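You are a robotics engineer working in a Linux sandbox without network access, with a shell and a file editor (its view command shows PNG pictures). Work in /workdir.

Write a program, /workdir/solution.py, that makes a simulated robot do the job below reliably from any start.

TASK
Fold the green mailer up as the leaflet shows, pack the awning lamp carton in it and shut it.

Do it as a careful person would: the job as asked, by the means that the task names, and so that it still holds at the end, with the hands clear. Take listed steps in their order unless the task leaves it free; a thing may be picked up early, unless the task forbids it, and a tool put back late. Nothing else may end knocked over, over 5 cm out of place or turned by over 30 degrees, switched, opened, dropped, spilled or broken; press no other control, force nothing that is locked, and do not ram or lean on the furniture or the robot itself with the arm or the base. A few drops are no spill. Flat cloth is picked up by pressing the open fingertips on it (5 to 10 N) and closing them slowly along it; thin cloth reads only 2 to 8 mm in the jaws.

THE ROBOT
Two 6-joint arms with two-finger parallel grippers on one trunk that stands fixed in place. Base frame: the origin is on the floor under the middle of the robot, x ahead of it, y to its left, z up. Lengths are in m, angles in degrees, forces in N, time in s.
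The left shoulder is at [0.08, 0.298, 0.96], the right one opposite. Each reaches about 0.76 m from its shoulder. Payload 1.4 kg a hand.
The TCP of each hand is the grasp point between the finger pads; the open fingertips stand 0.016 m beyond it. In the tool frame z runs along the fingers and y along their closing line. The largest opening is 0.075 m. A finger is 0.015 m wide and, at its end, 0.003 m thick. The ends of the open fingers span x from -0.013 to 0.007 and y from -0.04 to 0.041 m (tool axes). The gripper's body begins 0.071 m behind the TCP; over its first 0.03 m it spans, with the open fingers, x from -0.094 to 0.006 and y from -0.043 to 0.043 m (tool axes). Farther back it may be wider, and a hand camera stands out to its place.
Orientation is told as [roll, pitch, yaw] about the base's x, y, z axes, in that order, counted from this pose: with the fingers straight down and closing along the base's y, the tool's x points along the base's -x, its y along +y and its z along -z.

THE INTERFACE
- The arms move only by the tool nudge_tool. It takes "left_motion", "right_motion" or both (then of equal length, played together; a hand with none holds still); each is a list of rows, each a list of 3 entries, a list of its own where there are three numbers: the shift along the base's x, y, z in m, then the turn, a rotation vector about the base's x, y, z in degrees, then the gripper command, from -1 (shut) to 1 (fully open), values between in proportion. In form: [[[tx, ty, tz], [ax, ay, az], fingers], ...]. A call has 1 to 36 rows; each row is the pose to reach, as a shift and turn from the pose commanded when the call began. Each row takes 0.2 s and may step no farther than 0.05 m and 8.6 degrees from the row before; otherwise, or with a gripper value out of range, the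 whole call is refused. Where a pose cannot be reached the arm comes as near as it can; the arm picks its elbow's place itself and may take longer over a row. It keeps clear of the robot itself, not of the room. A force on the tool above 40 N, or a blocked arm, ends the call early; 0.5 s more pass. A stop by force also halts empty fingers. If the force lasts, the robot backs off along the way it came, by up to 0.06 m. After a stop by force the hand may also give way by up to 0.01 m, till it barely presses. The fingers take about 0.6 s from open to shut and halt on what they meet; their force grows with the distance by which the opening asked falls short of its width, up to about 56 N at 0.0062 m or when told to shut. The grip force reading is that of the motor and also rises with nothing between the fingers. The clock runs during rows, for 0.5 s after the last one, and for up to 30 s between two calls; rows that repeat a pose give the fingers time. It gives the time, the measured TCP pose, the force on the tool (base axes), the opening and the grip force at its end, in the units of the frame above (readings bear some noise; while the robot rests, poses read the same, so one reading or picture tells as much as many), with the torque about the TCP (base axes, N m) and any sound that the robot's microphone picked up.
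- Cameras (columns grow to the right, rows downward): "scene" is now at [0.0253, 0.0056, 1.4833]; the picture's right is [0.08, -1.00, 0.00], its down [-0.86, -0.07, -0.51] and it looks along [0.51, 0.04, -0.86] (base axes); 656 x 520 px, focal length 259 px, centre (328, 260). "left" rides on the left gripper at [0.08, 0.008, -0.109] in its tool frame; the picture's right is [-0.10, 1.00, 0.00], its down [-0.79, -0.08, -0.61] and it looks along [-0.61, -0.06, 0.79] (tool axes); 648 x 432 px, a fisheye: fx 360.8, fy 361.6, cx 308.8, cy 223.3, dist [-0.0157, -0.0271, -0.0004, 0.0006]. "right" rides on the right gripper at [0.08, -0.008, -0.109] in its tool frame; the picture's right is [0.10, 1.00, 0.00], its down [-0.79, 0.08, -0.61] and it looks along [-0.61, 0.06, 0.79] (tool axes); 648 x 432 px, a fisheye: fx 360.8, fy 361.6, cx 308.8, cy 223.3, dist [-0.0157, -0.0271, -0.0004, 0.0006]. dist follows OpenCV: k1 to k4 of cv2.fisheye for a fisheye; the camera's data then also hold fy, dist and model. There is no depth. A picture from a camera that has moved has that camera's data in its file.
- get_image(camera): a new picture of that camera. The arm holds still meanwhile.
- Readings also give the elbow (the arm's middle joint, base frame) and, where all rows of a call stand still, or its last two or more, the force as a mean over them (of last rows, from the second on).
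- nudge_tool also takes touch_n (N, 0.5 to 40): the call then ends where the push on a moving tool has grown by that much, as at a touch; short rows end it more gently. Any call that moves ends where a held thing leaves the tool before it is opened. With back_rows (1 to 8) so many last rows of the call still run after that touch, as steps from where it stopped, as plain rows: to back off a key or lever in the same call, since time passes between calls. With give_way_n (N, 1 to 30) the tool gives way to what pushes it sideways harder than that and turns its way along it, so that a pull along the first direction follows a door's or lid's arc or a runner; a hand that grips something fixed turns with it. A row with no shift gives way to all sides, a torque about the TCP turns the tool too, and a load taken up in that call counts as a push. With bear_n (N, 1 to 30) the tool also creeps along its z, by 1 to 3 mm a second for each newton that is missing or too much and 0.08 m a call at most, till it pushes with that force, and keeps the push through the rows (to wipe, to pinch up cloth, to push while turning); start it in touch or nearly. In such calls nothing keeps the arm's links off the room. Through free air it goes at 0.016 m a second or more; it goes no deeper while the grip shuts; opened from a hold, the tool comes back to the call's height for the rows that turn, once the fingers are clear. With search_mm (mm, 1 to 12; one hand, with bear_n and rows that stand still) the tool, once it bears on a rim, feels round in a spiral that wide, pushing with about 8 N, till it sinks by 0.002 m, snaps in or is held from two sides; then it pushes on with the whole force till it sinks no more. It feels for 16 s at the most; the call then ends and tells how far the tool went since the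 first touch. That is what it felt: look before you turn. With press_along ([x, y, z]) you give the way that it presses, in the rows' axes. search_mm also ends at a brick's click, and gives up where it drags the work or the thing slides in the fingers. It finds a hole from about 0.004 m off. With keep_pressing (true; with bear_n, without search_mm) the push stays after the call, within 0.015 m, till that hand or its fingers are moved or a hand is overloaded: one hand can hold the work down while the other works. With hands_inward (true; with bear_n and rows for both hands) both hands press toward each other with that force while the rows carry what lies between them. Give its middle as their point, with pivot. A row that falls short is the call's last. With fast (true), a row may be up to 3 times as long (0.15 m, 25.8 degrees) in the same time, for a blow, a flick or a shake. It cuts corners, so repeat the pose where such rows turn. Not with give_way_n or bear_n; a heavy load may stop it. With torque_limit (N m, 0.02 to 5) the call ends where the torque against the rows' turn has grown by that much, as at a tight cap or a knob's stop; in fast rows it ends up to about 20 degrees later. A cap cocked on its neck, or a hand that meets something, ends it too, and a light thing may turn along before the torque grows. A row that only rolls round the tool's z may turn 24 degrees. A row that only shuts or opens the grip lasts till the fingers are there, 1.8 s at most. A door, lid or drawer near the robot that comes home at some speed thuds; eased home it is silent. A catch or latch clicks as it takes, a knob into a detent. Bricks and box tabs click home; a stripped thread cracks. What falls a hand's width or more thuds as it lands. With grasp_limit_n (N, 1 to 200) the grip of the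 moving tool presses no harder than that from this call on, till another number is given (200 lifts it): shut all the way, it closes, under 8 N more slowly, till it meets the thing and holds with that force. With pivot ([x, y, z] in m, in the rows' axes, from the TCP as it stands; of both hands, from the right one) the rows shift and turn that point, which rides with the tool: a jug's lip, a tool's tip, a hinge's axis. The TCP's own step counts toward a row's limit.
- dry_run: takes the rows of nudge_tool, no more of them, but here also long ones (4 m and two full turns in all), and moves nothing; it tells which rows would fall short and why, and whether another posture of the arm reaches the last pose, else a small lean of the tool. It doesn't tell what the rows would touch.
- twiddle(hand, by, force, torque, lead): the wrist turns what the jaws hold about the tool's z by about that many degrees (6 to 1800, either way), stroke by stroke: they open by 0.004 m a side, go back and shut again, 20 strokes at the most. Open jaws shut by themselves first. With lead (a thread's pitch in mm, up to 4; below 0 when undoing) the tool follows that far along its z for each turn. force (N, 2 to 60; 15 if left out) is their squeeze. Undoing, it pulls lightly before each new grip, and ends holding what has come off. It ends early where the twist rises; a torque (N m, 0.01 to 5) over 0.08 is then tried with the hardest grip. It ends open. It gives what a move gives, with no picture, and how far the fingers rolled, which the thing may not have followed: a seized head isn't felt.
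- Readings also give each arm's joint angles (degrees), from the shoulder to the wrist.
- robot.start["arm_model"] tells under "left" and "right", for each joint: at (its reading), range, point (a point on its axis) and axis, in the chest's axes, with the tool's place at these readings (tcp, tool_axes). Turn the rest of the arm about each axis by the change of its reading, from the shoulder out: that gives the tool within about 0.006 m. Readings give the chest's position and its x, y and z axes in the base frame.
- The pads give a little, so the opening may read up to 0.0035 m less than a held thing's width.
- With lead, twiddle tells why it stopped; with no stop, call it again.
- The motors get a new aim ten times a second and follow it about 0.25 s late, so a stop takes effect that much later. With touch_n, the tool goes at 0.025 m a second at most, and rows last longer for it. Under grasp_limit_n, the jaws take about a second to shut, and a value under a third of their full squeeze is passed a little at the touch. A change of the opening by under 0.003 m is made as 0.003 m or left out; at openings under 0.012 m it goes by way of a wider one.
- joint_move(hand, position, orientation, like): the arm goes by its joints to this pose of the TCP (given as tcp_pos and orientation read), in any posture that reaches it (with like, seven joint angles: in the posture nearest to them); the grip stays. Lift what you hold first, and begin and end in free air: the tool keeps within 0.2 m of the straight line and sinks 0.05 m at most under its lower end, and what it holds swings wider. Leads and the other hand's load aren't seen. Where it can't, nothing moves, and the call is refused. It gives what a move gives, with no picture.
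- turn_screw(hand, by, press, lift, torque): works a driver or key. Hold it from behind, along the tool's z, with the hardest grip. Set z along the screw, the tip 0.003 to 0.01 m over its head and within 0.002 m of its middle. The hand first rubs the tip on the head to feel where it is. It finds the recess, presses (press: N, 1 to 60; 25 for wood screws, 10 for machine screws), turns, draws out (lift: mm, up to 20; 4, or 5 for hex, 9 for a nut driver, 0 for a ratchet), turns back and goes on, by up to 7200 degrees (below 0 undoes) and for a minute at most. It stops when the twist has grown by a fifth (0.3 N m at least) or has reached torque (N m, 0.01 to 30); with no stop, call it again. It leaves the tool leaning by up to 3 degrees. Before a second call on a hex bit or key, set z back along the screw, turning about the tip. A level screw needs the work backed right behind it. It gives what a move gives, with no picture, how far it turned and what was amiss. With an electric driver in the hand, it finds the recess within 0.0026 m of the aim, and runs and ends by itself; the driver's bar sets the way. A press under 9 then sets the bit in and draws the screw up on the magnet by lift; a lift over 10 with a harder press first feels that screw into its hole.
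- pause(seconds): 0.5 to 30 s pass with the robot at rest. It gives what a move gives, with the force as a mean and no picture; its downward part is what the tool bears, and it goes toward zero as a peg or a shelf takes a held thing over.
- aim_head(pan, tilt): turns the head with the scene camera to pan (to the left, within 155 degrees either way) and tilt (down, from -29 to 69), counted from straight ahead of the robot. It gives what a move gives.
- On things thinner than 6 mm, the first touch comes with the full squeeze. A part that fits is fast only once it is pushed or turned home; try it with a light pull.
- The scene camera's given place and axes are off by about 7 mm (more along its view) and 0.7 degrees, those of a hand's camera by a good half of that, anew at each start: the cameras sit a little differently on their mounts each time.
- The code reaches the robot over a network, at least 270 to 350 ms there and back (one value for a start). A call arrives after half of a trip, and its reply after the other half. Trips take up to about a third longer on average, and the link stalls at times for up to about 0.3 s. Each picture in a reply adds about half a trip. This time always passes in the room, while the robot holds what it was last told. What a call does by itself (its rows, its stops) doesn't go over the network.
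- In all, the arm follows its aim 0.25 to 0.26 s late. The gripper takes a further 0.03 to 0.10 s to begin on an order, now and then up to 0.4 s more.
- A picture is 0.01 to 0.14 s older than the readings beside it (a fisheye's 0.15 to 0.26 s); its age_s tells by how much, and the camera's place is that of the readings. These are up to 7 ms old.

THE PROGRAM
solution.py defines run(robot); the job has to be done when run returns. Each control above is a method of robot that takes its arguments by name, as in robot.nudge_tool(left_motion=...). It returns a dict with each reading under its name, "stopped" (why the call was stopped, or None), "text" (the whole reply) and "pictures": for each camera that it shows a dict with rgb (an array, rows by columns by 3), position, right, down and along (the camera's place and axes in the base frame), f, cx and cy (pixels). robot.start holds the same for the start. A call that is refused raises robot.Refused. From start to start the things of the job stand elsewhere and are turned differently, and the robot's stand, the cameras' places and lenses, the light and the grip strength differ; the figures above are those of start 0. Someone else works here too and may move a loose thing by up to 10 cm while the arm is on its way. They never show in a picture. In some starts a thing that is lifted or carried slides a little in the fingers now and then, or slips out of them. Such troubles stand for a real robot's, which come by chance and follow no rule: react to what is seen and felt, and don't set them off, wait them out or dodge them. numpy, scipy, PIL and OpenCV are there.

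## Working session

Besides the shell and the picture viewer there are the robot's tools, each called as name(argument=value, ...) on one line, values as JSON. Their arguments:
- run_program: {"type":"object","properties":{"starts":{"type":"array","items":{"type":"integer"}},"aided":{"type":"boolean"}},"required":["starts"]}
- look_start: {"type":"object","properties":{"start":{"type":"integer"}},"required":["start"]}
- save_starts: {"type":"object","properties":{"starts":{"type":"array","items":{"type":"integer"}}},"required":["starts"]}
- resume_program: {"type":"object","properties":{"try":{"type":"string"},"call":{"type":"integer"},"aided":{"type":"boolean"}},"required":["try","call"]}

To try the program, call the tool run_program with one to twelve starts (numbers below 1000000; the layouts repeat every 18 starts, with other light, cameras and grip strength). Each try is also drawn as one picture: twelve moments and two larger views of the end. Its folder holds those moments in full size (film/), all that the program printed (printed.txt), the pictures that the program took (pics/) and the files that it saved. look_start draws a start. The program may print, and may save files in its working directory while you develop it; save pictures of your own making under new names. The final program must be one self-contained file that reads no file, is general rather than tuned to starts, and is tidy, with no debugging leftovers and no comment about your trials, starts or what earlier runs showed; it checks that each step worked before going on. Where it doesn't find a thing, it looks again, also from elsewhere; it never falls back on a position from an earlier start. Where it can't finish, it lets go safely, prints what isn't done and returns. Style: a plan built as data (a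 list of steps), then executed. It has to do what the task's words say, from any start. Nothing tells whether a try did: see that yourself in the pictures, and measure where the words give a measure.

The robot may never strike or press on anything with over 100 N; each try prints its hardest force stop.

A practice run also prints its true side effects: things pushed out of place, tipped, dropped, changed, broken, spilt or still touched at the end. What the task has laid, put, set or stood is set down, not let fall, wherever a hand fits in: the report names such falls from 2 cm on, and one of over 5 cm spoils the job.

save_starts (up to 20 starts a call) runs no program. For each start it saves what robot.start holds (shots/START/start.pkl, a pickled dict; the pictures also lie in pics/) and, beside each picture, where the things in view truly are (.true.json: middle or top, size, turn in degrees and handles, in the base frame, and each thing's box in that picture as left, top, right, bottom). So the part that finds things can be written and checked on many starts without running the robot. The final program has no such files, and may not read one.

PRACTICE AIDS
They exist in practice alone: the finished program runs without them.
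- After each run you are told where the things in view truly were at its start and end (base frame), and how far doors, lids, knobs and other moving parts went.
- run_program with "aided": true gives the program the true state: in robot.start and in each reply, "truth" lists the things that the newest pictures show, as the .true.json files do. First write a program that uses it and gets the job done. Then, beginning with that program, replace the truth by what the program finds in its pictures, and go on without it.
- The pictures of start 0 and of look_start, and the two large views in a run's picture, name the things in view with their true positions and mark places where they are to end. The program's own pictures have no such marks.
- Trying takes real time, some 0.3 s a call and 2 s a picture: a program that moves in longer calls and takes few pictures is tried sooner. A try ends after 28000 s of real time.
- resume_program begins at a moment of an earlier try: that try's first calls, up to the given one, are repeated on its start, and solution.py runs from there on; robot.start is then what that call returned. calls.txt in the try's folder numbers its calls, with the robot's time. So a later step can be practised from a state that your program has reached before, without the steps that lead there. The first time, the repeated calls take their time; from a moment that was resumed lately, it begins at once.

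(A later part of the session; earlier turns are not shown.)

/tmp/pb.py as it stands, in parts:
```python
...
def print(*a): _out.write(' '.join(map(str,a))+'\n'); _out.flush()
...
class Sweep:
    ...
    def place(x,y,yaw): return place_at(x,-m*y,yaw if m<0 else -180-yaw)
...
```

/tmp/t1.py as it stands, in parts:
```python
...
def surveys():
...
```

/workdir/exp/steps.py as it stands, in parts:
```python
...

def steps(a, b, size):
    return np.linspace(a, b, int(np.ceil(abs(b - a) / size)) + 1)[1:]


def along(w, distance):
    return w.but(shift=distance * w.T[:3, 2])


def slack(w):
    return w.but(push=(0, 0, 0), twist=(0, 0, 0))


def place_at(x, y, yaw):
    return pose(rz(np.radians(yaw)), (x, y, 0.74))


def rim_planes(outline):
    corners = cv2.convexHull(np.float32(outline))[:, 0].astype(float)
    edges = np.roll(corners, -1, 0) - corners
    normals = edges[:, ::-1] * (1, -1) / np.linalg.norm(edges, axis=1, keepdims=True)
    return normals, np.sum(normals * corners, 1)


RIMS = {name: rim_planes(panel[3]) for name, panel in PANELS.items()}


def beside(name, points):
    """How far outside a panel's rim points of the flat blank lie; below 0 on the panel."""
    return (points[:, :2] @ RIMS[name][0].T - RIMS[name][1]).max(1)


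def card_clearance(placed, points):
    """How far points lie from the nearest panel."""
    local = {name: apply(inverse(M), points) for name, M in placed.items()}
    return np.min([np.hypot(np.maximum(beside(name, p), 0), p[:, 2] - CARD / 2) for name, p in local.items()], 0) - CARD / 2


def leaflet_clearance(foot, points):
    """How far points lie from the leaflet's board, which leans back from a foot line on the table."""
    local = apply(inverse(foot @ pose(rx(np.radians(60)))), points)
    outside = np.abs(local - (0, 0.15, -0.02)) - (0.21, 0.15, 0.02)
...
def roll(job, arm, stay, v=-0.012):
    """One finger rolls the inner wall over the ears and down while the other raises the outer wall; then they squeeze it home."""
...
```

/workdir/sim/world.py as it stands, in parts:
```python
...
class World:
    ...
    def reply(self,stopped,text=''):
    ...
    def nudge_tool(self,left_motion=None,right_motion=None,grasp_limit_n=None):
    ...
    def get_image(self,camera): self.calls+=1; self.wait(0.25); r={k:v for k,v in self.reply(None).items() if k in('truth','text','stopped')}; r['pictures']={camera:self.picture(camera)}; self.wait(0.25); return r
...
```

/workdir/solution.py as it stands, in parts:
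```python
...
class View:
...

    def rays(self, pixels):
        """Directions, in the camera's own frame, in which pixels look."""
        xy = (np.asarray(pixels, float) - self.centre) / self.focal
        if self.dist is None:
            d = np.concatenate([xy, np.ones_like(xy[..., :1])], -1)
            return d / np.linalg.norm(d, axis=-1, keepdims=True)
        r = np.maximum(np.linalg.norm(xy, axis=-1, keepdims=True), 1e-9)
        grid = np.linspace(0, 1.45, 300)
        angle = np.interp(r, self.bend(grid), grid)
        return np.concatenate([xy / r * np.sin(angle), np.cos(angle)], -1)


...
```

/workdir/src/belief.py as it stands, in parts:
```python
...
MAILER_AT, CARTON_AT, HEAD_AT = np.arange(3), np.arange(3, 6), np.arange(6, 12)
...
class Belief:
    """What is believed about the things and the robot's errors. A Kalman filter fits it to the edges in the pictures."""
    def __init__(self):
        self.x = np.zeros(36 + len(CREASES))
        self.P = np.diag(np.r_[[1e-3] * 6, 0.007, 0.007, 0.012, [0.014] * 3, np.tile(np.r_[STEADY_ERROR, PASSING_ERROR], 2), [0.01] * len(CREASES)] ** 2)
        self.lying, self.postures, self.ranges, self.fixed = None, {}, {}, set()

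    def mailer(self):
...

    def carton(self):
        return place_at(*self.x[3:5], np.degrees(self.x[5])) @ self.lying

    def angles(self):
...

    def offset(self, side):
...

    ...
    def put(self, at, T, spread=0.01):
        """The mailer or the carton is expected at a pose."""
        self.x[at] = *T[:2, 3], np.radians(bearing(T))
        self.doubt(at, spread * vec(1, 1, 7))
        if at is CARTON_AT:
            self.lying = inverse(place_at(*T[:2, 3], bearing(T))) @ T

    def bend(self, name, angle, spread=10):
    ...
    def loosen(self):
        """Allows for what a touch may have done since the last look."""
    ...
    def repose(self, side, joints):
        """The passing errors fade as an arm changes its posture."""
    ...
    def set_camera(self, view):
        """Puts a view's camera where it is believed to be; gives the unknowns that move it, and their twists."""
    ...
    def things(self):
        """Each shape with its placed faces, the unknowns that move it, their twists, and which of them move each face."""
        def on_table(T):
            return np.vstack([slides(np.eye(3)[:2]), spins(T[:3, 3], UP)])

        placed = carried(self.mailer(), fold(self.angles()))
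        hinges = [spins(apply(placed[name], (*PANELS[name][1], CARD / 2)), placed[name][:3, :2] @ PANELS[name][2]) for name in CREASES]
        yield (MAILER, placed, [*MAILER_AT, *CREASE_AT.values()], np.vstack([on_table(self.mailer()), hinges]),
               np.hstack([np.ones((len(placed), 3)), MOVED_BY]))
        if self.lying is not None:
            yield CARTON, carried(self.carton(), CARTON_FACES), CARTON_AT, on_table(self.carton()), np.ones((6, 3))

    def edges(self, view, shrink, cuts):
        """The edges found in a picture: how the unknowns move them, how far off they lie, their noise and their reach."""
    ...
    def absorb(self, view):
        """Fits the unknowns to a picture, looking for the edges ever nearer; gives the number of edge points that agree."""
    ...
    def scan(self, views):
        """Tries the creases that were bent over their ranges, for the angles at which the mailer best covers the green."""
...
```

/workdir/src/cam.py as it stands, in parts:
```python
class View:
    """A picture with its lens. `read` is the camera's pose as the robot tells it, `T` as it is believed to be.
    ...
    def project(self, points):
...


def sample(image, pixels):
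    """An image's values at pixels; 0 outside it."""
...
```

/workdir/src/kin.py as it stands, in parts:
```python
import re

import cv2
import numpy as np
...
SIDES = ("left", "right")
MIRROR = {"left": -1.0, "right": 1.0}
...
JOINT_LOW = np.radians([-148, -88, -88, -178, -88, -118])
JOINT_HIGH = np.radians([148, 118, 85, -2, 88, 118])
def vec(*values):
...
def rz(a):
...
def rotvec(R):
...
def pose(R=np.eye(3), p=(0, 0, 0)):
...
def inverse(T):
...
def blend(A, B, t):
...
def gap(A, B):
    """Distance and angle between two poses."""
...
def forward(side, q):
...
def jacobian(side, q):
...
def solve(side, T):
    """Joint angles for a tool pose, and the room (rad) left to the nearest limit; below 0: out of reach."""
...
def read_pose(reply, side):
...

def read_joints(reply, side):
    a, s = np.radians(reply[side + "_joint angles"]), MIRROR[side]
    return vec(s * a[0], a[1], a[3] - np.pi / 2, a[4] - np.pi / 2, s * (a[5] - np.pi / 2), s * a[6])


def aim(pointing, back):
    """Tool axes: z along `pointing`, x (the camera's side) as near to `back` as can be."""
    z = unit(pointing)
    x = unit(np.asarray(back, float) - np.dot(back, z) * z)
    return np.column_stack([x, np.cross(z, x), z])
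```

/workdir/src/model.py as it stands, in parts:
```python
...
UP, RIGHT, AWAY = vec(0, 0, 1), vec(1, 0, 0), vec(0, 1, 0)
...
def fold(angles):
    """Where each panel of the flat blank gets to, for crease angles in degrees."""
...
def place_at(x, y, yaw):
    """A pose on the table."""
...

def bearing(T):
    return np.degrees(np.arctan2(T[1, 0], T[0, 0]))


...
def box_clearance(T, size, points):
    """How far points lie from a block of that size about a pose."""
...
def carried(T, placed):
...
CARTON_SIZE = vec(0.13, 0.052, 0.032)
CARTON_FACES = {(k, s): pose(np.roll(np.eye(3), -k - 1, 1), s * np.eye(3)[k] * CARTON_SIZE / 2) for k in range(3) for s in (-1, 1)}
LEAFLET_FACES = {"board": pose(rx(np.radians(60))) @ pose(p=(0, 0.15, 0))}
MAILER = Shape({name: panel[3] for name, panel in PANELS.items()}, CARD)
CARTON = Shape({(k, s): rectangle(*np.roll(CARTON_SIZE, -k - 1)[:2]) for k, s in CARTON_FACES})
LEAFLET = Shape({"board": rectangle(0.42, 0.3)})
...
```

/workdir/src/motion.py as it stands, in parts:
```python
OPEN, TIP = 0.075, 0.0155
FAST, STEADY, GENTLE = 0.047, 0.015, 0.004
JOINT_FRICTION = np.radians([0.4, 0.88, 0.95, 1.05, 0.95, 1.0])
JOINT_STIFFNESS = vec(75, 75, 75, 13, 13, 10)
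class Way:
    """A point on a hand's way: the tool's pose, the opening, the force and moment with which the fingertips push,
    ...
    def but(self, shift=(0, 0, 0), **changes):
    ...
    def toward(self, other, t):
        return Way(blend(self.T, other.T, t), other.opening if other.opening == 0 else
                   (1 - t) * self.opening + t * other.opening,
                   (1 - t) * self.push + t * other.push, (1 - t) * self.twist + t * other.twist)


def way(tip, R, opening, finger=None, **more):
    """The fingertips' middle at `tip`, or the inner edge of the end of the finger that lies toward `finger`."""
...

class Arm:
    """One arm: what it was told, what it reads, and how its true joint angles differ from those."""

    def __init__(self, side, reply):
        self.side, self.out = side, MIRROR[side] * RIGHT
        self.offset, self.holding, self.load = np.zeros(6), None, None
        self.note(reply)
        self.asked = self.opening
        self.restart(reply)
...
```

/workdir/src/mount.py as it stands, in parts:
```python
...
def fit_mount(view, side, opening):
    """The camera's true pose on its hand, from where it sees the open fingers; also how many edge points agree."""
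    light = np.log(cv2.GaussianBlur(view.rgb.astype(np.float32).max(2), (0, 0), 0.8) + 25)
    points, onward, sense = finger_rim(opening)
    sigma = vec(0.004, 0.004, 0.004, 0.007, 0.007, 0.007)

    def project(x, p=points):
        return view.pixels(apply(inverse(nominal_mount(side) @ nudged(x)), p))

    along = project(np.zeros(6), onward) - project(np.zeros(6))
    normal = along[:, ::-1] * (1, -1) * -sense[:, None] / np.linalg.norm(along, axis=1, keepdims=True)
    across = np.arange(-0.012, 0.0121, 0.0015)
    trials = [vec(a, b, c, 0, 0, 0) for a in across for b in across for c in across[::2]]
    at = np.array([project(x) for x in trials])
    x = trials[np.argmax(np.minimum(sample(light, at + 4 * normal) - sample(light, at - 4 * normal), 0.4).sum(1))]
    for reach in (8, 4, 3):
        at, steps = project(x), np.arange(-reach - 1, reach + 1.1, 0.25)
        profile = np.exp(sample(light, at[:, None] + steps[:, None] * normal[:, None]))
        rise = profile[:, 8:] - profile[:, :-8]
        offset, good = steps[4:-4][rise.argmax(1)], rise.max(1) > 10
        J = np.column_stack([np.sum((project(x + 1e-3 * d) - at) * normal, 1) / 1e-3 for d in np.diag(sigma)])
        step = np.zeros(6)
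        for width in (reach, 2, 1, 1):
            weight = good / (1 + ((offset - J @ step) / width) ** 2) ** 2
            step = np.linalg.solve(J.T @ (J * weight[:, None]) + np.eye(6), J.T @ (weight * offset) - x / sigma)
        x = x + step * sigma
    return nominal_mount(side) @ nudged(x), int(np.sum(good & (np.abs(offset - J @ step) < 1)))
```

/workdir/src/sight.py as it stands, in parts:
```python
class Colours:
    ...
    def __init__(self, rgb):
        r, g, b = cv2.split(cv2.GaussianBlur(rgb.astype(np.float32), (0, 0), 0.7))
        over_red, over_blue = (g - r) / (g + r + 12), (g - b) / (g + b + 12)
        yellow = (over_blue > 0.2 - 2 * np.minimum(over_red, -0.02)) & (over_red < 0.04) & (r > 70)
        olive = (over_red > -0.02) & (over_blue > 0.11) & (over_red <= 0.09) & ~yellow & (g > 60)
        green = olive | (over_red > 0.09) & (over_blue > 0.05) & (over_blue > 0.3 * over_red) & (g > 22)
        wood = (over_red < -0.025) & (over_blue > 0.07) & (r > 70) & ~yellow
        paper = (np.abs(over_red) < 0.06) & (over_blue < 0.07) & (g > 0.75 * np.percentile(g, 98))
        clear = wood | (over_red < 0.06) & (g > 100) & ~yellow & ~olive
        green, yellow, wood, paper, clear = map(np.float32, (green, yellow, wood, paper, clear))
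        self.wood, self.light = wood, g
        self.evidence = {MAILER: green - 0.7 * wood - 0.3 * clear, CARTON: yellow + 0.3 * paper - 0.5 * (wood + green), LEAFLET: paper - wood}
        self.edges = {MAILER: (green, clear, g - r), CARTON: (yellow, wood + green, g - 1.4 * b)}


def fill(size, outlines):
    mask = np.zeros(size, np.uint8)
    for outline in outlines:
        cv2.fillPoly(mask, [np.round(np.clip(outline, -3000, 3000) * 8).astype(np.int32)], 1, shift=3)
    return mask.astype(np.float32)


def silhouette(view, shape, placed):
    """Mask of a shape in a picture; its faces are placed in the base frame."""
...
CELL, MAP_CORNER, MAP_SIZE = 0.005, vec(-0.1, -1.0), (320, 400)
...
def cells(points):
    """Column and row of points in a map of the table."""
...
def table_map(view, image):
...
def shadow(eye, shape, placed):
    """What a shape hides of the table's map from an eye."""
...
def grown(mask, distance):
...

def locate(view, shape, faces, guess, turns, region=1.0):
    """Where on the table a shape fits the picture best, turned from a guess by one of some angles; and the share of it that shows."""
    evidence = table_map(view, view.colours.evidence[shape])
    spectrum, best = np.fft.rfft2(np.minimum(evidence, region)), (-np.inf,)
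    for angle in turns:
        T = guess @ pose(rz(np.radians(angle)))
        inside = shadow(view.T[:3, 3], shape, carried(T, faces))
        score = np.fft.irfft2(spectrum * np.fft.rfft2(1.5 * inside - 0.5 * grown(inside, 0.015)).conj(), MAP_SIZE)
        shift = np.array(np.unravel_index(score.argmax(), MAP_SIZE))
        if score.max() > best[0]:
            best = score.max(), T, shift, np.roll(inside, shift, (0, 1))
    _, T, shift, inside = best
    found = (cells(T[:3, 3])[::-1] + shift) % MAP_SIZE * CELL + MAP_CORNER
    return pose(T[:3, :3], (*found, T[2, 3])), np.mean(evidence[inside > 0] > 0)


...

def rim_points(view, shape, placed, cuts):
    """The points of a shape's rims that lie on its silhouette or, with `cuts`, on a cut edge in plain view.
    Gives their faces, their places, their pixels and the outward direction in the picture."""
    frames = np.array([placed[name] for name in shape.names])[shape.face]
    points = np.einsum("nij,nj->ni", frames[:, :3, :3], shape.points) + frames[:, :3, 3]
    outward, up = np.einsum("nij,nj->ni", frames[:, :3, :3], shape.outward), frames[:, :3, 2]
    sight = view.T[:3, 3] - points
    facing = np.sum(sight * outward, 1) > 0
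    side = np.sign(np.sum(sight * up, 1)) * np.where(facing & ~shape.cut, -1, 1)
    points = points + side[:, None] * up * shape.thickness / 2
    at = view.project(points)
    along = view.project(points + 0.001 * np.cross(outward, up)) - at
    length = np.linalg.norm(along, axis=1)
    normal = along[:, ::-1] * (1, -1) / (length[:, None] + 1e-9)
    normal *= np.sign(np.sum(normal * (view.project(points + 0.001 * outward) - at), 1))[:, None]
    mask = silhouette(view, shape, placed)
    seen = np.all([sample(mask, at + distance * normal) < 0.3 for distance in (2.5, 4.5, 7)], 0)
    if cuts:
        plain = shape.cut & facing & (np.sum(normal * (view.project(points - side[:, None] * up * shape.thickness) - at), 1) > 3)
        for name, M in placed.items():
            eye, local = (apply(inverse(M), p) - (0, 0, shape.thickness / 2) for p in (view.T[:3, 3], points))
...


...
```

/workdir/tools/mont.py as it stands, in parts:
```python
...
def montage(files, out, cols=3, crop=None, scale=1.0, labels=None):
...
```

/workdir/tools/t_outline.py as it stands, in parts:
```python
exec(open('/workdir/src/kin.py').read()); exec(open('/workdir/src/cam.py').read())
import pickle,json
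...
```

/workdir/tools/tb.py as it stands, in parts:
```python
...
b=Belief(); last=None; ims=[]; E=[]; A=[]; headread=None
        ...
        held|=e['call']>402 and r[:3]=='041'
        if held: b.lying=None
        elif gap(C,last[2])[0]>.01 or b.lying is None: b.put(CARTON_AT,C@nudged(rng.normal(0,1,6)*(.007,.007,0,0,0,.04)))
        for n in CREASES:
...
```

```bash
cd /workdir; python3 - <<'E'
p='/workdir/src/sight.py'; s=open(p).read()
a=s.index('def locate'); b=s.index('def rim_points')
s=s[:a]+'''def locate(eye, evidence, shape, faces, guess, turns):
    """Where a shape fits a map of evidence best, turned from a guess by one of some angles; and the share of it that shows."""
    spectrum, best = np.fft.rfft2(evidence), (-np.inf,)
    for angle in turns:
        T = guess @ pose(rz(np.radians(angle)))
        inside = shadow(eye, shape, carried(T, faces))
        score = np.fft.irfft2(spectrum * np.fft.rfft2(1.5 * inside - 0.5 * grown(inside, 0.015)).conj(), MAP_SIZE)
        shift = np.array(np.unravel_index(score.argmax(), MAP_SIZE))
        if score.max() > best[0]:
            best = score.max(), T, shift, np.roll(inside, shift, (0, 1))
    _, T, shift, inside = best
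    found = (cells(T[:3, 3])[::-1] + shift) % MAP_SIZE * CELL + MAP_CORNER
    return pose(T[:3, :3], (*found, T[2, 3])), np.sum((evidence > 0) * inside) / (inside.sum() + 1)


def search(view, evidence, shape, faces, guess, span):
    """Locates a shape coarsely, within a span of turns either way, and then finely, as it is seen from its new place."""
    for turns in (np.arange(-span, span, 6), np.arange(-30, 31, 5), np.arange(-8, 9, 2), (-1, 0, 1)):
        guess, share = locate(view.T[:3, 3], evidence, shape, faces, guess, turns)
    return guess, share


'''+s[b:]
s=s.replace(", LEAFLET: paper - wood}","}")
open(p,'w').write(s)

p='/workdir/src/belief.py'; s=open(p).read()
s=s.replace("self.lying, self.postures, self.ranges, self.fixed = None, {}, {}, set()","self.carton_on_table, self.postures, self.ranges, self.fixed = False, {}, {}, set()")
s=s.replace("np.degrees(self.x[5])) @ self.lying","np.degrees(self.x[5])) @ CARTON_LYING")
s=s.replace('''        if at is CARTON_AT:
            self.lying = inverse(place_at(*T[:2, 3], bearing(T))) @ T
''','''        self.carton_on_table |= at is CARTON_AT
''').replace("if self.lying is not None:","if self.carton_on_table:")
open(p,'w').write(s)
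p='/workdir/src/model.py'; s=open(p).read()
s=s.replace('''CARTON_FACES = {''','''CARTON_LYING = pose(p=CARTON_SIZE * UP / 2)
CARTON_POINTS = np.array([(x, y, z) for x in (-1, -0.5, 0, 0.5, 1) for y in (-1, 1) for z in (-1, 1)]) * CARTON_SIZE / 2
CARTON_FACES = {''').replace('''def bearing(T):''','''def near(A, B, distance, degrees):
    return gap(A, B)[0] < distance and gap(A, B)[1] < np.radians(degrees)


def bearing(T):''')
open(p,'w').write(s)
p='/workdir/tools/tb.py'; s=open(p).read()
s=s.replace("b.lying=None","b.carton_on_table=False").replace("b.lying is None","not b.carton_on_table")
open(p,'w').write(s)

p='/workdir/src/motion.py'; s=open(p).read()
a=s.index('class Arm:')
s=s[:a]+'''def steps(a, b, size):
    return np.linspace(a, b, int(np.ceil(abs(b - a) / size)) + 1)[1:]


def along(w, distance):
    return w.but(shift=distance * w.T[:3, 2])


def slack(w):
    return w.but(push=(0, 0, 0), twist=(0, 0, 0))


def parts(pairs, length, degrees):
    """Into how many parts the moves between pairs of poses must be cut to be that short."""
    return max(int(max(d / length, np.degrees(a) / degrees)) + 1 for d, a in (gap(A, B) for A, B in pairs))


# A commanded pose and opening, and by how much the joints are commanded beyond where they are wanted.
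Row = namedtuple("Row", "T opening bias")


class Arm:
    """One arm: what it was told, what it reads, and how its true joint angles differ from those."""

    def __init__(self, side, reply):
        self.side, self.out = side, MIRROR[side] * RIGHT
        self.offset, self.holding, self.load = np.zeros(6), None, None
        self.note(reply)
        self.asked = self.opening
        self.restart()

    def note(self, reply):
        self.reading, self.opening = read_pose(reply, self.side), reply[self.side + "_opening"]
        self.joints = solve(self.side, self.reading)[0]

    def restart(self):
        """After a stop the commanded pose is the measured one."""
        self.command, self.want, self.aim, self.adrift = self.reading, self.joints, self.joints, False
        self.lead, self.push, self.twist = np.zeros(6), np.zeros(3), np.zeros(3)

    def catch_up(self, bias):
        """Infers from the readings what the arm is commanded to."""
        self.want, self.push, self.twist, self.aim = self.joints, np.zeros(3), np.zeros(3), self.joints + bias
        self.command = forward(self.side, self.aim)

    def measured(self):
        return forward(self.side, self.joints + self.offset)

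    def wanted(self):
        return Way(forward(self.side, self.want + self.offset), self.asked, self.push, self.twist)

    def keep_holding(self):
        self.holding = self.want, self.push, self.twist

    def row_for(self, goal):
        """What to command so that the soft joints, against their friction, bring the tool to the goal."""
        q = np.clip(solve(self.side, goal.T)[0] - self.offset, JOINT_LOW, JOINT_HIGH)
        self.lead = np.clip(self.lead + (q - self.want) / np.radians(0.25), -1, 1)
        self.want, self.asked, self.push, self.twist = q, goal.opening, goal.push, goal.twist
        self.aim = np.clip(q + JOINT_FRICTION * self.lead + self.strain(q, goal), JOINT_LOW, JOINT_HIGH)
        return Row(forward(self.side, self.aim), goal.opening, self.aim - q)

    def strain(self, q, goal):
        """How far the joints yield under the push of a way."""
        wrench = np.r_[goal.push, goal.twist + np.cross(TIP * goal.T[:3, 2], goal.push)]
        return jacobian(self.side, q).T @ wrench / JOINT_STIFFNESS if wrench.any() else 0.0


class Rig:
    """The robot's two arms, and the clicks that it has heard."""

    def __init__(self, robot):
        self.robot, self.reply, self.clicks = robot, robot.start, 0
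        self.arms = {side: Arm(side, robot.start) for side in SIDES}

    def note(self, reply):
        self.clicks += str(reply.get("heard")).count("click")
        if "left_opening" in reply:
            self.reply = reply
            for arm in self.arms.values():
                arm.note(reply)
        return reply

    def other(self, arm):
        return self.arms["left" if arm.side == "right" else "right"]

    def pause(self, seconds):
        self.note(self.robot.pause(seconds=seconds))

    def renew_holds(self, busy):
        """A hand that holds the work down loses its push when either arm is stopped."""
        for arm in self.arms.values():
            if arm not in busy and arm.holding and not arm.push.any():
                want, push, twist = arm.holding
                T = forward(arm.side, want + arm.offset)
                self.send(self.in_reach([{arm: arm.row_for(Way(T, arm.asked, t * push, t * twist))} for t in (0.3, 0.6, 0.85, 1)]))

    def move(self, ways, grip=None):
        """Takes each arm through its list of ways, given in the base frame; tells whether it got through."""
        self.renew_holds(ways)
        paths, rows = [[arm.wanted(), *path] for arm, path in ways.items()], []
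        for k in range(len(paths[0]) - 1):
            n = parts([(path[k].T, path[k + 1].T) for path in paths], min(path[k + 1].pace for path in paths), 8)
            rows += [{arm: arm.row_for(path[k].toward(path[k + 1], (i + 1) / n)) for arm, path in zip(ways, paths)} for i in range(n)]
        for _ in range(len(rows) // 30 + 5):
            rows = self.in_reach(rows)
            self.send(rows[:36], grip)
            rows = self.still_to_do(rows)
            if not rows:
                return rows is not None
        for arm in ways:
            arm.catch_up(arm.lead * JOINT_FRICTION)
        return False

    @staticmethod
    def in_reach(rows):
        """The rows with others put between them where they lie too far apart."""
        fine, last = [], {arm: arm.command for arm in rows[0]}
        for row in rows:
            n = parts([(last[arm], r.T) for arm, r in row.items()], 0.049, 8.4)
            fine += [{arm: r._replace(T=blend(last[arm], r.T, (i + 1) / n)) for arm, r in row.items()} for i in range(n)]
            last = {arm: r.T for arm, r in row.items()}
        return fine

    def send(self, rows, grip=None):
        motions = {"grasp_limit_n": grip} if grip else {}
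        for arm in rows[0]:
            C, arm.command = arm.command, rows[-1][arm].T
            motions[arm.side + "_motion"] = [
                [(T[:3, 3] - C[:3, 3]).tolist(), np.degrees(rotvec(T[:3, :3] @ C[:3, :3].T)).tolist(),
                 float(np.clip(2 * opening / OPEN - 1, -1, 1))] for T, opening, _ in (row[arm] for row in rows)]
        if self.note(self.robot.nudge_tool(**motions))["stopped"]:
            for arm in self.arms.values():
                arm.command = arm.reading
                if arm not in rows[0]:
                    arm.restart()

    def still_to_do(self, rows):
        """The rows that are left after a call, or None where it has ended too badly to go on.
        It is harmless if card slips from jaws that are not meant to grip it, or if a row falls a little short."""
        stopped, text = self.reply["stopped"], self.reply["text"]
        slipped = re.search(r"row (\\d+) \\((\\w+) hand\\): the held thing left", stopped or "")
        short = re.search(r"(\\w+) hand out of reach.*?row (\\d+).*short by ([\\d.]+) m and ([\\d.]+) deg", text)
        if slipped and self.arms[slipped[2]] in rows[0] and rows[int(slipped[1]) - 1][self.arms[slipped[2]]].opening > 0.004:
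            self.renew_holds(rows[0])
            return rows[int(slipped[1]) - 1:]
        if stopped:
            for arm in rows[0]:
                arm.restart()
            return None
        if not short:
            return rows[36:]
        row = rows[int(short[2]) - 1]
        for arm, r in row.items():
            arm.adrift |= arm.side == short[1]
            arm.command = forward(arm.side, arm.joints + r.bias) if arm.side == short[1] else r.T
        if float(short[3]) < 0.012 and float(short[4]) < 7:
            return rows[int(short[2]):]
        for arm, r in row.items():
            arm.catch_up(r.bias)
        return None
'''
s=s.replace('''        return Way(blend(self.T, other.T, t), other.opening if other.opening == 0 else
                   (1 - t) * self.opening + t * other.opening,
                   (1 - t) * self.push + t * other.push, (1 - t) * self.twist + t * other.twist)''','''        opening = other.opening and (1 - t) * self.opening + t * other.opening
        return Way(blend(self.T, other.T, t), opening, (1 - t) * self.push + t * other.push, (1 - t) * self.twist + t * other.twist)''')
open(p,'w').write(s)
p='/workdir/src/kin.py'; s=open(p).read()
s=s.replace("import re\n","import re\nfrom collections import namedtuple\n")
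a=s.index('def read_joints'); b=s.index('def aim(')
open('/workdir/sim/extra.py','w').write(s[a:b]+'''
def rays(self, pixels):
    d = (pixels - self.centre) / self.focal
    if self.dist is None:
        v = np.dstack([d, np.ones(d.shape[:2])]); return v / np.linalg.norm(v, axis=2, keepdims=True)
    r = np.maximum(np.linalg.norm(d, axis=-1, keepdims=True), 1e-9); a = np.linspace(0, 1.45, 300); a = np.interp(r, self.bend(a), a)
    return np.dstack([d / r * np.sin(a), np.cos(a)])
View.rays = rays
''')
s=s[:a]+s[b:]
open(p,'w').write(s)
E
cat > src/table.py <<'E'


def depth_in(mask):
    return cv2.distanceTransform(np.uint8(mask > 0.5), cv2.DIST_L2, 3) * CELL


class Table:
    """A map of the table from a picture in which the known things are `covered`: its top, the leaflet that
    stands on it, and what else lies there."""

    def __init__(self, view, covered):
        wood, light = table_map(view, view.colours.wood), view.colours.light
        covered = grown(table_map(view, covered), 0.01)
        patches = ndimage.label(ndimage.binary_opening(wood > 0.5, iterations=3))[0]
        sizes = np.bincount(patches.ravel(), patches.ravel() > 0, 1)
        top = fill(MAP_SIZE, [cv2.convexHull(np.argwhere((sizes >= 0.25 * sizes.max())[patches])[:, ::-1])[:, 0]])
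        self.leaflet = search(view, top * (1 - 2 * np.maximum(wood, covered)), LEAFLET, LEAFLET_FACES, place_at(0.65, 0, -90), 66)[0]
        behind = grown(shadow(view.T[:3, 3], LEAFLET, carried(self.leaflet, LEAFLET_FACES)), 0.01)
        self.inside, self.open = depth_in(top), grown(top, 0.04) * (1 - behind)
        darker = table_map(view, (cv2.medianBlur(np.uint8(light), 11) - light) / (light + 10)) > 0.2
        marks = ndimage.label(grown(darker & (self.inside > 0.02) & (covered + behind == 0), 0.008))[0]
        self.bare = depth_in(~(np.bincount(marks.ravel(), marks.ravel() > 0) > 45)[marks])

    def evidence(self, view, shape):
        """The map of a picture's evidence for a shape, without the leaflet's drawings and the room around."""
        return table_map(view, view.colours.evidence[shape]) * self.open

    def from_edge(self, points):
        return sample(self.inside, cells(points)).min()

    def from_others(self, points):
        return sample(self.bare, cells(points)).min()

    def from_leaflet(self, points):
        return box_clearance(self.leaflet @ LEAFLET_FACES["board"] @ pose(p=-0.02 * UP), (0.42, 0.3, 0.04), points)
E
cat > src/job.py <<'E'


class Failed(Exception):
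    """A step has not done what it should."""


def expect(holds, otherwise):
    if not holds:
        raise Failed(otherwise)


class Job(Rig):
    """The robot with what it believes: the poses of the mailer (`box`) and the carton, and the creases' angles.
    Ways are given in the mailer's frame."""

    def __init__(self, robot):
        super().__init__(robot)
        self.mounts = {side: fit_mount(View(robot.start["pictures"][side]), side, arm.opening) for side, arm in self.arms.items()}
        self.belief, self.angle, self.table, self.places, self.attempt = Belief(), {}, None, [], 0
        self.put(MAILER_AT, place_at(0.35, 0, -90))

    def recall(self):
        self.box, self.carton = self.belief.mailer(), self.belief.carton()
        self.angle.update(self.belief.angles())
        for arm in self.arms.values():
            arm.offset = self.belief.offset(arm.side)

    def put(self, at, T, spread=0.01):
        self.belief.put(at, T, spread)
        self.recall()

    def bend(self, angles, spread=10):
        for name, angle in angles.items():
            self.belief.bend(name, angle, spread)
        self.recall()

    def fix(self, angles):
        for name, angle in angles.items():
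            self.belief.fix(name, angle)
        self.recall()

    def view(self, side=None):
        """A new picture from a hand, or from the head."""
        picture = self.note(self.robot.get_image(camera=side or "scene"))["pictures"][side or "scene"]
        if side:
            self.belief.repose(side, self.arms[side].joints)
        view = View(picture, side, self.arms[side].joints, self.mounts[side]) if side else View(picture)
        self.belief.set_camera(view)
        return view

    def look(self, *arms):
        """Brings the belief up to date with the head's camera and some hands'; tells whether the things are where they were."""
        views = [self.view(), *(self.view(arm.side) for arm in arms)]
        moved = self.find_again(views[0], MAILER_AT, MAILER, fold(self.angle), self.box, 30e-4)
        if self.belief.carton_on_table:
            moved |= self.find_again(views[0], CARTON_AT, CARTON, CARTON_FACES, self.carton, 8e-4)
        self.belief.loosen()
        self.belief.scan(views)
        for view in views:
            self.belief.absorb(view)
        self.recall()
        return not moved

    def find_again(self, view, at, shape, faces, T, least):
        """Searches for a thing if more than some area of its colour shows where it is not believed to be."""
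        evidence = self.table.evidence(view, shape)

        def stray(T):
            return np.sum((evidence > 0.5) * (1 - grown(shadow(view.T[:3, 3], shape, carried(T, faces)), 0.012))) * CELL ** 2

        found = search(view, evidence, shape, faces, T, 90)[0] if stray(T) > least else T
        moved = stray(found) < stray(T) - 0.7 * least
        if moved:
            self.put(at, found)
        return moved

    def now(self, arm):
        return arm.wanted().carried(inverse(self.box))

    def measured(self, arm):
        return inverse(self.box) @ arm.measured()

    def tries(self, arm, *ways, step=FAST, grip=None):
        """Takes a hand through some ways; tells whether it got through."""
        return self.move({arm: [w.but(pace=min(w.pace, step)).carried(self.box) for w in ways]}, grip)

    def go(self, arm, *ways, **how):
        expect(self.tries(arm, *ways, **how), f"the {arm.side} hand was stopped")
E
python3 - <<'E'
p='/workdir/src/mount.py'; s=open(p).read()
s=s.replace('''; also how many edge points agree."""''','''."""''').replace(", int(np.sum(good & (np.abs(offset - J @ step) < 1)))","")
open(p,'w').write(s)
E
cat > /tmp/t2.py <<'E'
exec(open('/tmp/t1.py').read().split("if __name__")[0]); exec(open('/workdir/src/table.py').read()); import time
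sys.path.insert(0,'/workdir/tools'); from mont import montage
ims=[]; LF={}
for k,P,T,L in surveys():
    t=time.process_time(); V=View(P['scene']); im=np.dstack([table_map(V,V.rgb[...,c].astype(np.float32)) for c in range(3)]).astype(np.uint8).copy()
    def outline(m,c): cv2.drawContours(im,cv2.findContours(np.uint8(m>0.5),cv2.RETR_LIST,cv2.CHAIN_APPROX_NONE)[0],-1,c,1)
    M,s1=search(V,table_map(V,V.colours.evidence[MAILER]),MAILER,fold({}),place_at(.35,0,-90),180); cov=silhouette(V,MAILER,carried(M,fold({})))
    tb=Table(V,cov); C,s2=search(V,tb.evidence(V,CARTON),CARTON,CARTON_FACES,place_at(.6,0,0)@CARTON_LYING,90)
    tb=Table(V,cov+silhouette(V,CARTON,carried(C,CARTON_FACES))); outline(tb.inside>0,(0,0,255)); outline(tb.bare<.004,(255,0,255))
    outline(shadow(V.T[:3,3],CARTON,carried(C,CARTON_FACES)),(255,0,0)); outline(shadow(V.T[:3,3],LEAFLET,carried(tb.leaflet,LEAFLET_FACES)),(255,0,0))
    def stray(shape,faces,G): return np.sum((tb.evidence(V,shape)>.5)*(1-grown(shadow(V.T[:3,3],shape,carried(G,faces)),.012)))*.25
    e=(M[:2,3]-T['green mailer']['centre'][:2]); c=T.get('awning lamp carton'); l=T.get('mailer leaflet')
    print(k,f'{s1:.2f} {s2:.2f}',c and ((C[:2,3]-c['centre'][:2]-e)*1e3).round(),'leaf',(tb.leaflet[:2,3]-e).round(3),round(bearing(tb.leaflet)),l and (((tb.leaflet@LEAFLET_FACES['board'])[:2,3]-e-l['centre'][:2])*1e3).round(),'stray',stray(MAILER,fold({}),M),stray(CARTON,CARTON_FACES,C),f'{time.process_time()-t:.1f}s')
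    LF[k]=[*(tb.leaflet[:2,3]-e),bearing(tb.leaflet)]; ims.append(np.ascontiguousarray(im[::-1,::-1][70:280,50:370]))
montage(ims,'/workdir/out/m.png',cols=5,labels=[str(i) for i in range(18)]); json.dump(LF,open('/tmp/leaflets.json','w'))
E
python3 /tmp/t2.py
```

```text
0 0.99 0.43 [ 137. -144.] leaf [0.729 0.192] -92 None stray 31.75 8.25 0.7s
1 1.00 0.68 [ 6. -6.] leaf [ 0.739 -0.288] -129 None stray 7.25 0.0 0.7s
2 1.00 0.57 [-2.  6.] leaf [0.722 0.249] -90 None stray 21.75 0.0 0.7s
3 0.95 0.62 [8. 6.] leaf [0.728 0.181] -88 None stray 15.0 0.0 0.7s
4 0.99 0.67 [ 9. -6.] leaf [0.782 0.154] -91 None stray 16.5 0.0 0.7s
5 0.89 0.62 [-361.  723.] leaf [0.621 0.216] -93 None stray 7.5 11.75 0.7s
6 0.84 0.58 [5. 3.] leaf [0.621 0.165] -88 None stray 0.0 0.0 0.7s
7 0.99 0.62 [-2.  2.] leaf [0.672 0.19 ] -91 None stray 18.5 0.0 0.7s
8 0.90 0.62 [15. -6.] leaf [0.624 0.277] -88 None stray 10.0 0.0 0.7s
9 0.93 0.57 [-3.  1.] leaf [0.617 0.186] -88 None stray 5.0 0.0 0.7s
10 0.89 0.70 [3. 2.] leaf [0.632 0.283] -88 None stray 2.75 0.0 0.7s
11 0.89 0.67 [-9. -2.] leaf [0.618 0.157] -90 None stray 5.5 0.0 0.7s
12 0.95 0.58 [-1.  1.] leaf [0.672 0.315] -90 None stray 4.75 0.0 0.7s
13 0.95 0.67 [3. 2.] leaf [0.667 0.264] -88 None stray 8.0 0.0 0.6s
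14 0.87 0.57 [  6. -10.] leaf [0.613 0.259] -88 None stray 20.25 0.0 0.6s
15 1.00 0.68 [ 8. -9.] leaf [0.736 0.165] -86 None stray 17.25 0.0 0.7s
16 0.94 0.56 [-8.  6.] leaf [0.665 0.134] -94 None stray 18.75 0.0 0.7s
17 0.98 0.69 [ 1. -1.] leaf [0.724 0.297] -89 None stray 13.75 0.0 0.7s
```

View /workdir/out/m.png

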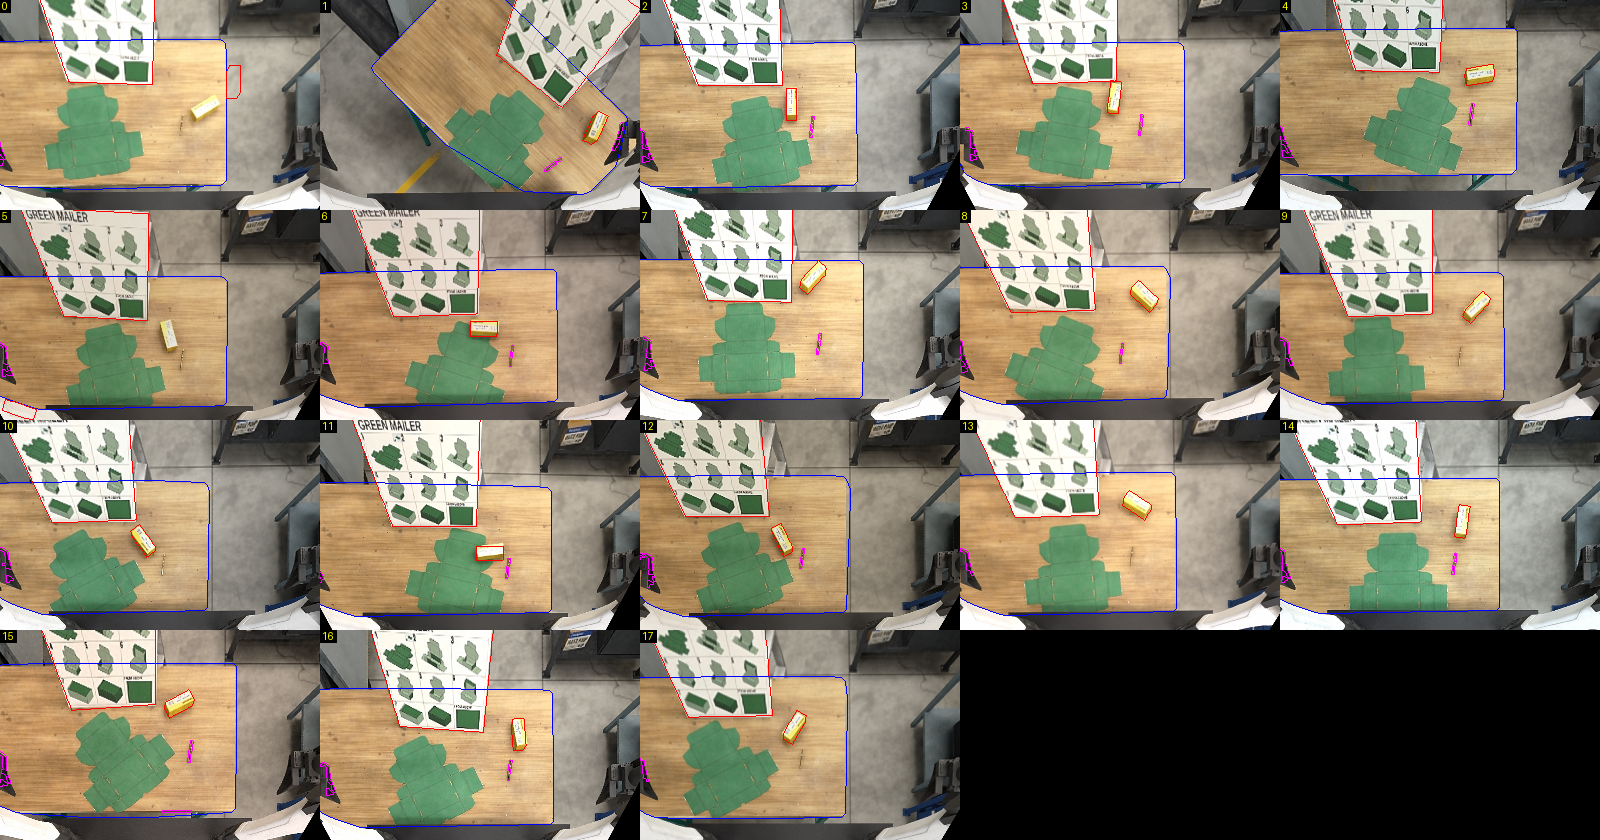

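```bash
cd /workdir; cat > /tmp/t3.py <<'E'
exec(open('/tmp/t1.py').read().split("if __name__")[0]); exec(open('/workdir/src/table.py').read())
sys.path.insert(0,'/workdir/tools'); from mont import montage
ims=[]
for k,P,T,L in surveys():
    if k not in (0,5,9,13,17): continue
    V=View(P['scene']); c=V.project(vec(*T['awning lamp carton']['centre'])).astype(int); x0,y0=c[0]-45,c[1]-25
    crop=lambda im: cv2.resize(np.ascontiguousarray(im[y0:y0+90,x0:x0+80]),None,fx=4,fy=4,interpolation=cv2.INTER_NEAREST)
    C=V.colours; light=C.light; d=(cv2.medianBlur(np.uint8(light),11)-light)/(light+10)
    ims.append(np.vstack([crop(V.rgb),crop(np.uint8(np.dstack([C.edges[CARTON][0]*255,C.edges[MAILER][0]*255,C.wood*100+(d>.12)*155])))]))
    px=V.rgb[y0:y0+50,x0:x0+80].reshape(-1,3).astype(float); y=px[np.argsort(px[:,1]-px[:,2])[-60:]].mean(0); print(k,'yellow',y.round(),'wood',np.median(px,0))
montage(ims,'/workdir/out/m.png',cols=5)
E
python3 /tmp/t3.py
```

```text
0 yellow [206. 166.  61.] wood [239. 204. 151.]
5 yellow [224. 216. 120.] wood [190.  153.5 109. ]
9 yellow [237. 227. 115.] wood [221. 186. 135.]
13 yellow [246. 235. 115.] wood [242. 201. 144.]
17 yellow [248. 241. 118.] wood [198. 163. 117.]
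```

View /workdir/out/m.png

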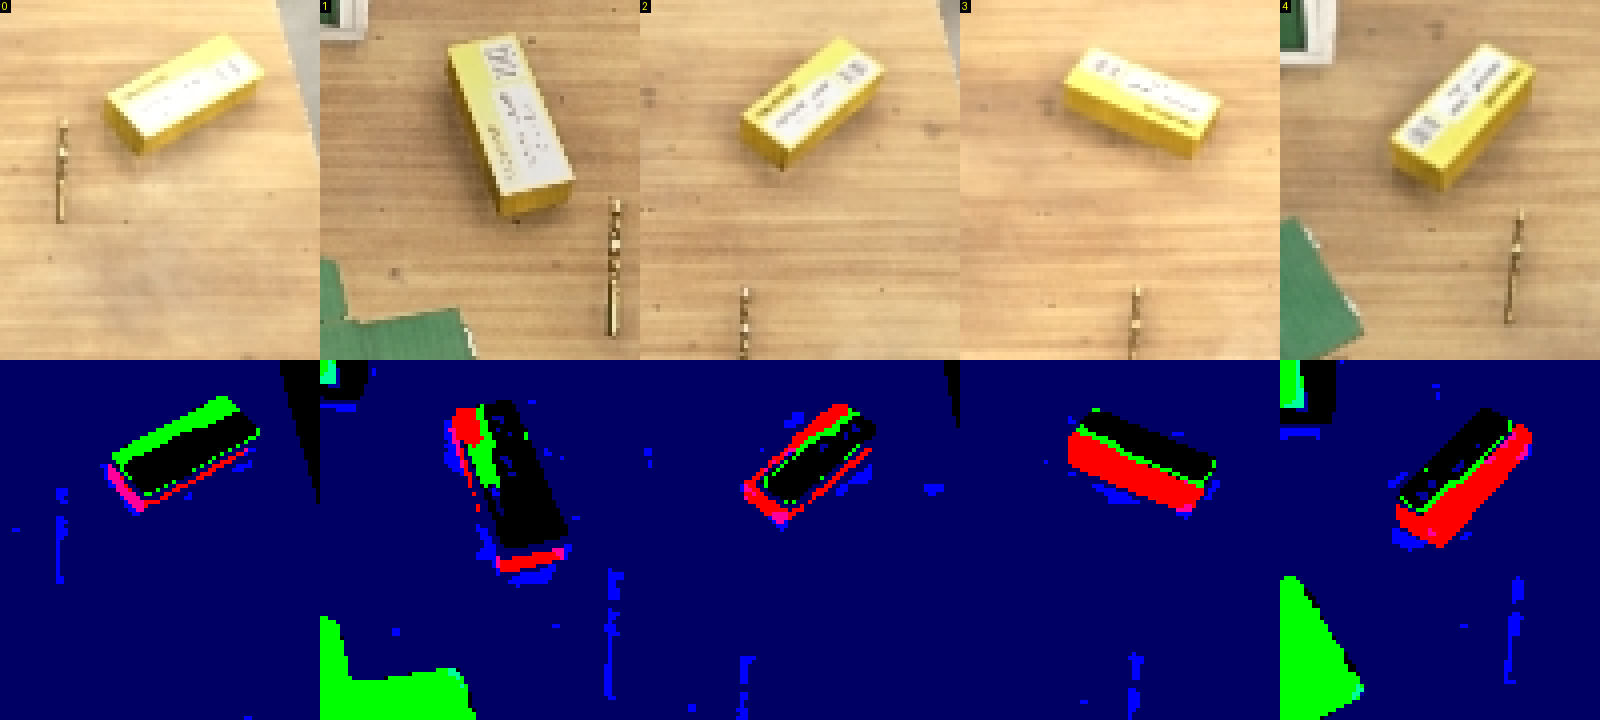

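```bash
cd /workdir; python3 - <<'E'
p='/workdir/src/sight.py'; s=open(p).read()
a=s.index('        yellow = (over_blue'); b=s.index('def fill')
s=s[:a]+'''        bright = g > 0.72 * np.percentile(g, 98)
        yellow = (over_blue + 1.7 * over_red > 0.11) & (over_red < np.where(bright, 0.02, -0.04)) & (r > 70)
        olive = (over_red > -0.02) & (over_blue > 0.11) & (over_red <= 0.09) & ~bright & (g > 60)
        green = olive | (over_red > 0.09) & (over_blue > 0.05) & (over_blue > 0.3 * over_red) & (g > 22)
        yellow = ndimage.binary_opening(yellow, np.ones((2, 2)))
        wood = (over_red < -0.025) & (over_blue > 0.07) & (r > 70) & ~yellow
        label = bright & ~(wood | green | yellow) & ndimage.maximum_filter(yellow, 25)
        clear = wood | (over_red < 0.06) & (g > 100) & ~yellow & ~olive
        green, yellow, wood, label, clear = map(np.float32, (green, yellow, wood, label, clear))
        self.wood, self.light = wood, g
        self.evidence = {MAILER: green - 0.7 * wood - 0.3 * clear, CARTON: yellow + 0.45 * label - 0.5 * (wood + green)}
        self.edges = {MAILER: (green, clear, g - r), CARTON: (yellow + label, wood + green, cv2.GaussianBlur(40 * (yellow + label), (0, 0), 1))}


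'''+s[b:]
open(p,'w').write(s)
p='/workdir/src/table.py'; s=open(p).read()
s=s.replace("(light + 10)) > 0.2","(light + 10)) > 0.13").replace("(covered + behind == 0), 0.008)","(covered + behind == 0), 0.011)").replace("> 45)","> 75)").replace("grown(top, 0.04)","grown(top, 0.025)")
s=s.replace('''        """The map of a picture's evidence for a shape, without the leaflet's drawings and the room around."""
''','''        """The map of a picture's evidence for a shape, without the leaflet's drawings and the room around."""
''')
open(p,'w').write(s)
p='/workdir/src/job.py'; s=open(p).read()
s=s.replace("evidence = self.table.evidence(view, shape)\n","evidence = self.table.evidence(view, shape)\n        showing = ndimage.binary_opening(evidence > 0.7, np.ones((2, 2)))\n").replace("np.sum((evidence > 0.5) * (1","np.sum(showing * (1").replace("self.carton, 8e-4)","self.carton, 6e-4)")
open(p,'w').write(s)
p='/tmp/t2.py'; s=open(p).read()
s=s.replace("(tb.evidence(V,shape)>.5)","ndimage.binary_opening(tb.evidence(V,shape)>.7,np.ones((2,2)))").replace(""",'leaf',(tb.leaflet[:2,3]-e).round(3),round(bearing(tb.leaflet)),l and (((tb.leaflet@LEAFLET_FACES['board'])[:2,3]-e-l['centre'][:2])*1e3).round(),'stray'""",""",c and round((bearing(C)-c['yaw']+90)%180-90),'stray'""").replace(",f'{time.process_time()-t:.1f}s')",",stray(CARTON,CARTON_FACES,pose(p=(-.2,0,0))@C),end=' | ')")
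open(p,'w').write(s)
E
python3 /tmp/t2.py; python3 tools/tb.py | cut -c1-130| sed -n '20,24p;27p'
```

```text
0 0.99 0.95 [ 7. -4.] 1 stray 0.0 0.0 55.25 | 1 1.00 0.94 [ 6. -6.] 0 stray 0.0 0.0 69.25 | 2 1.00 0.92 [3. 6.] -1 stray 0.0 0.0 47.0 | 3 0.95 0.89 [-2.  6.] 1 stray 0.0 0.0 46.75 | 4 0.99 0.97 [ 9. -6.] -1 stray 0.0 0.0 92.5 | 5 0.89 0.82 [-1. -2.] 5 stray 0.0 0.0 32.25 | 6 0.84 0.87 [10. -2.] 1 stray 0.0 0.0 50.75 | 7 0.99 0.96 [-2.  2.] 0 stray 0.0 0.0 72.5 | 8 0.90 0.96 [10. -6.] 2 stray 0.0 0.0 67.5 | 9 0.93 0.91 [2. 1.] 0 stray 0.0 0.0 57.0 | 10 0.89 0.91 [-2.  2.] 1 stray 0.0 0.0 52.0 | 11 0.89 0.86 [ 1. -2.] -3 stray 0.0 0.0 28.5 | 12 0.95 0.91 [-1. -4.] 1 stray 0.0 0.0 56.25 | 13 0.95 0.92 [3. 7.] 0 stray 0.0 0.0 66.25 | 14 0.86 0.92 [  1. -10.] -1 stray 0.0 0.0 41.75 | 15 1.00 0.90 [ 8. -9.] 3 stray 0.0 0.0 71.0 | 16 0.94 0.90 [-3.  6.] -2 stray 0.0 0.0 60.25 | 17 0.98 0.88 [-4.  4.] 1 stray 0.0 0.0 59.75 | 372 r [432, 55] box [-3.6  1.8] 0.4 tip [-1.4 -1.6 -7.6] [-0.2  3.7] flap48-6 LI86+4 RT86+4 RW103+5 0.2s
378 r [484, 141] box [-3.6  1.7] 0.4 tip [ 1.  -0.  -6.7] [0.1 3.7] flap48-7 LI86+4 RT86+4 RW103+6 0.1s
386 r [400, 129] box [-3.6  1.8] 0.4 tip [-1.   1.1 -1.6]  flap48-7 LI86+4 RT86+4 0.1s
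394 r [515, 317] box [-3.9  1.9] 0.2 tip [-0.   0.4 -1.4] [-2.   1.3] flap48-7 LI86+4 RT86+4 0.2s
402 r [230, 48] box [-3.5  1.7] 0.3 tip [-0.9  2.3 -0.8]  flap48-7 LI86+4 RT86+4 0.1s
tip rms [1.8 1.4 2.6] angles rms {'front': 4.0, 'back': 0.8, 'lid': 1.1, 'flap': 4.1, 'LFE': 3.0, 'LBE': 0.5, 'LO': 0.4, 'LT': 3.3
```

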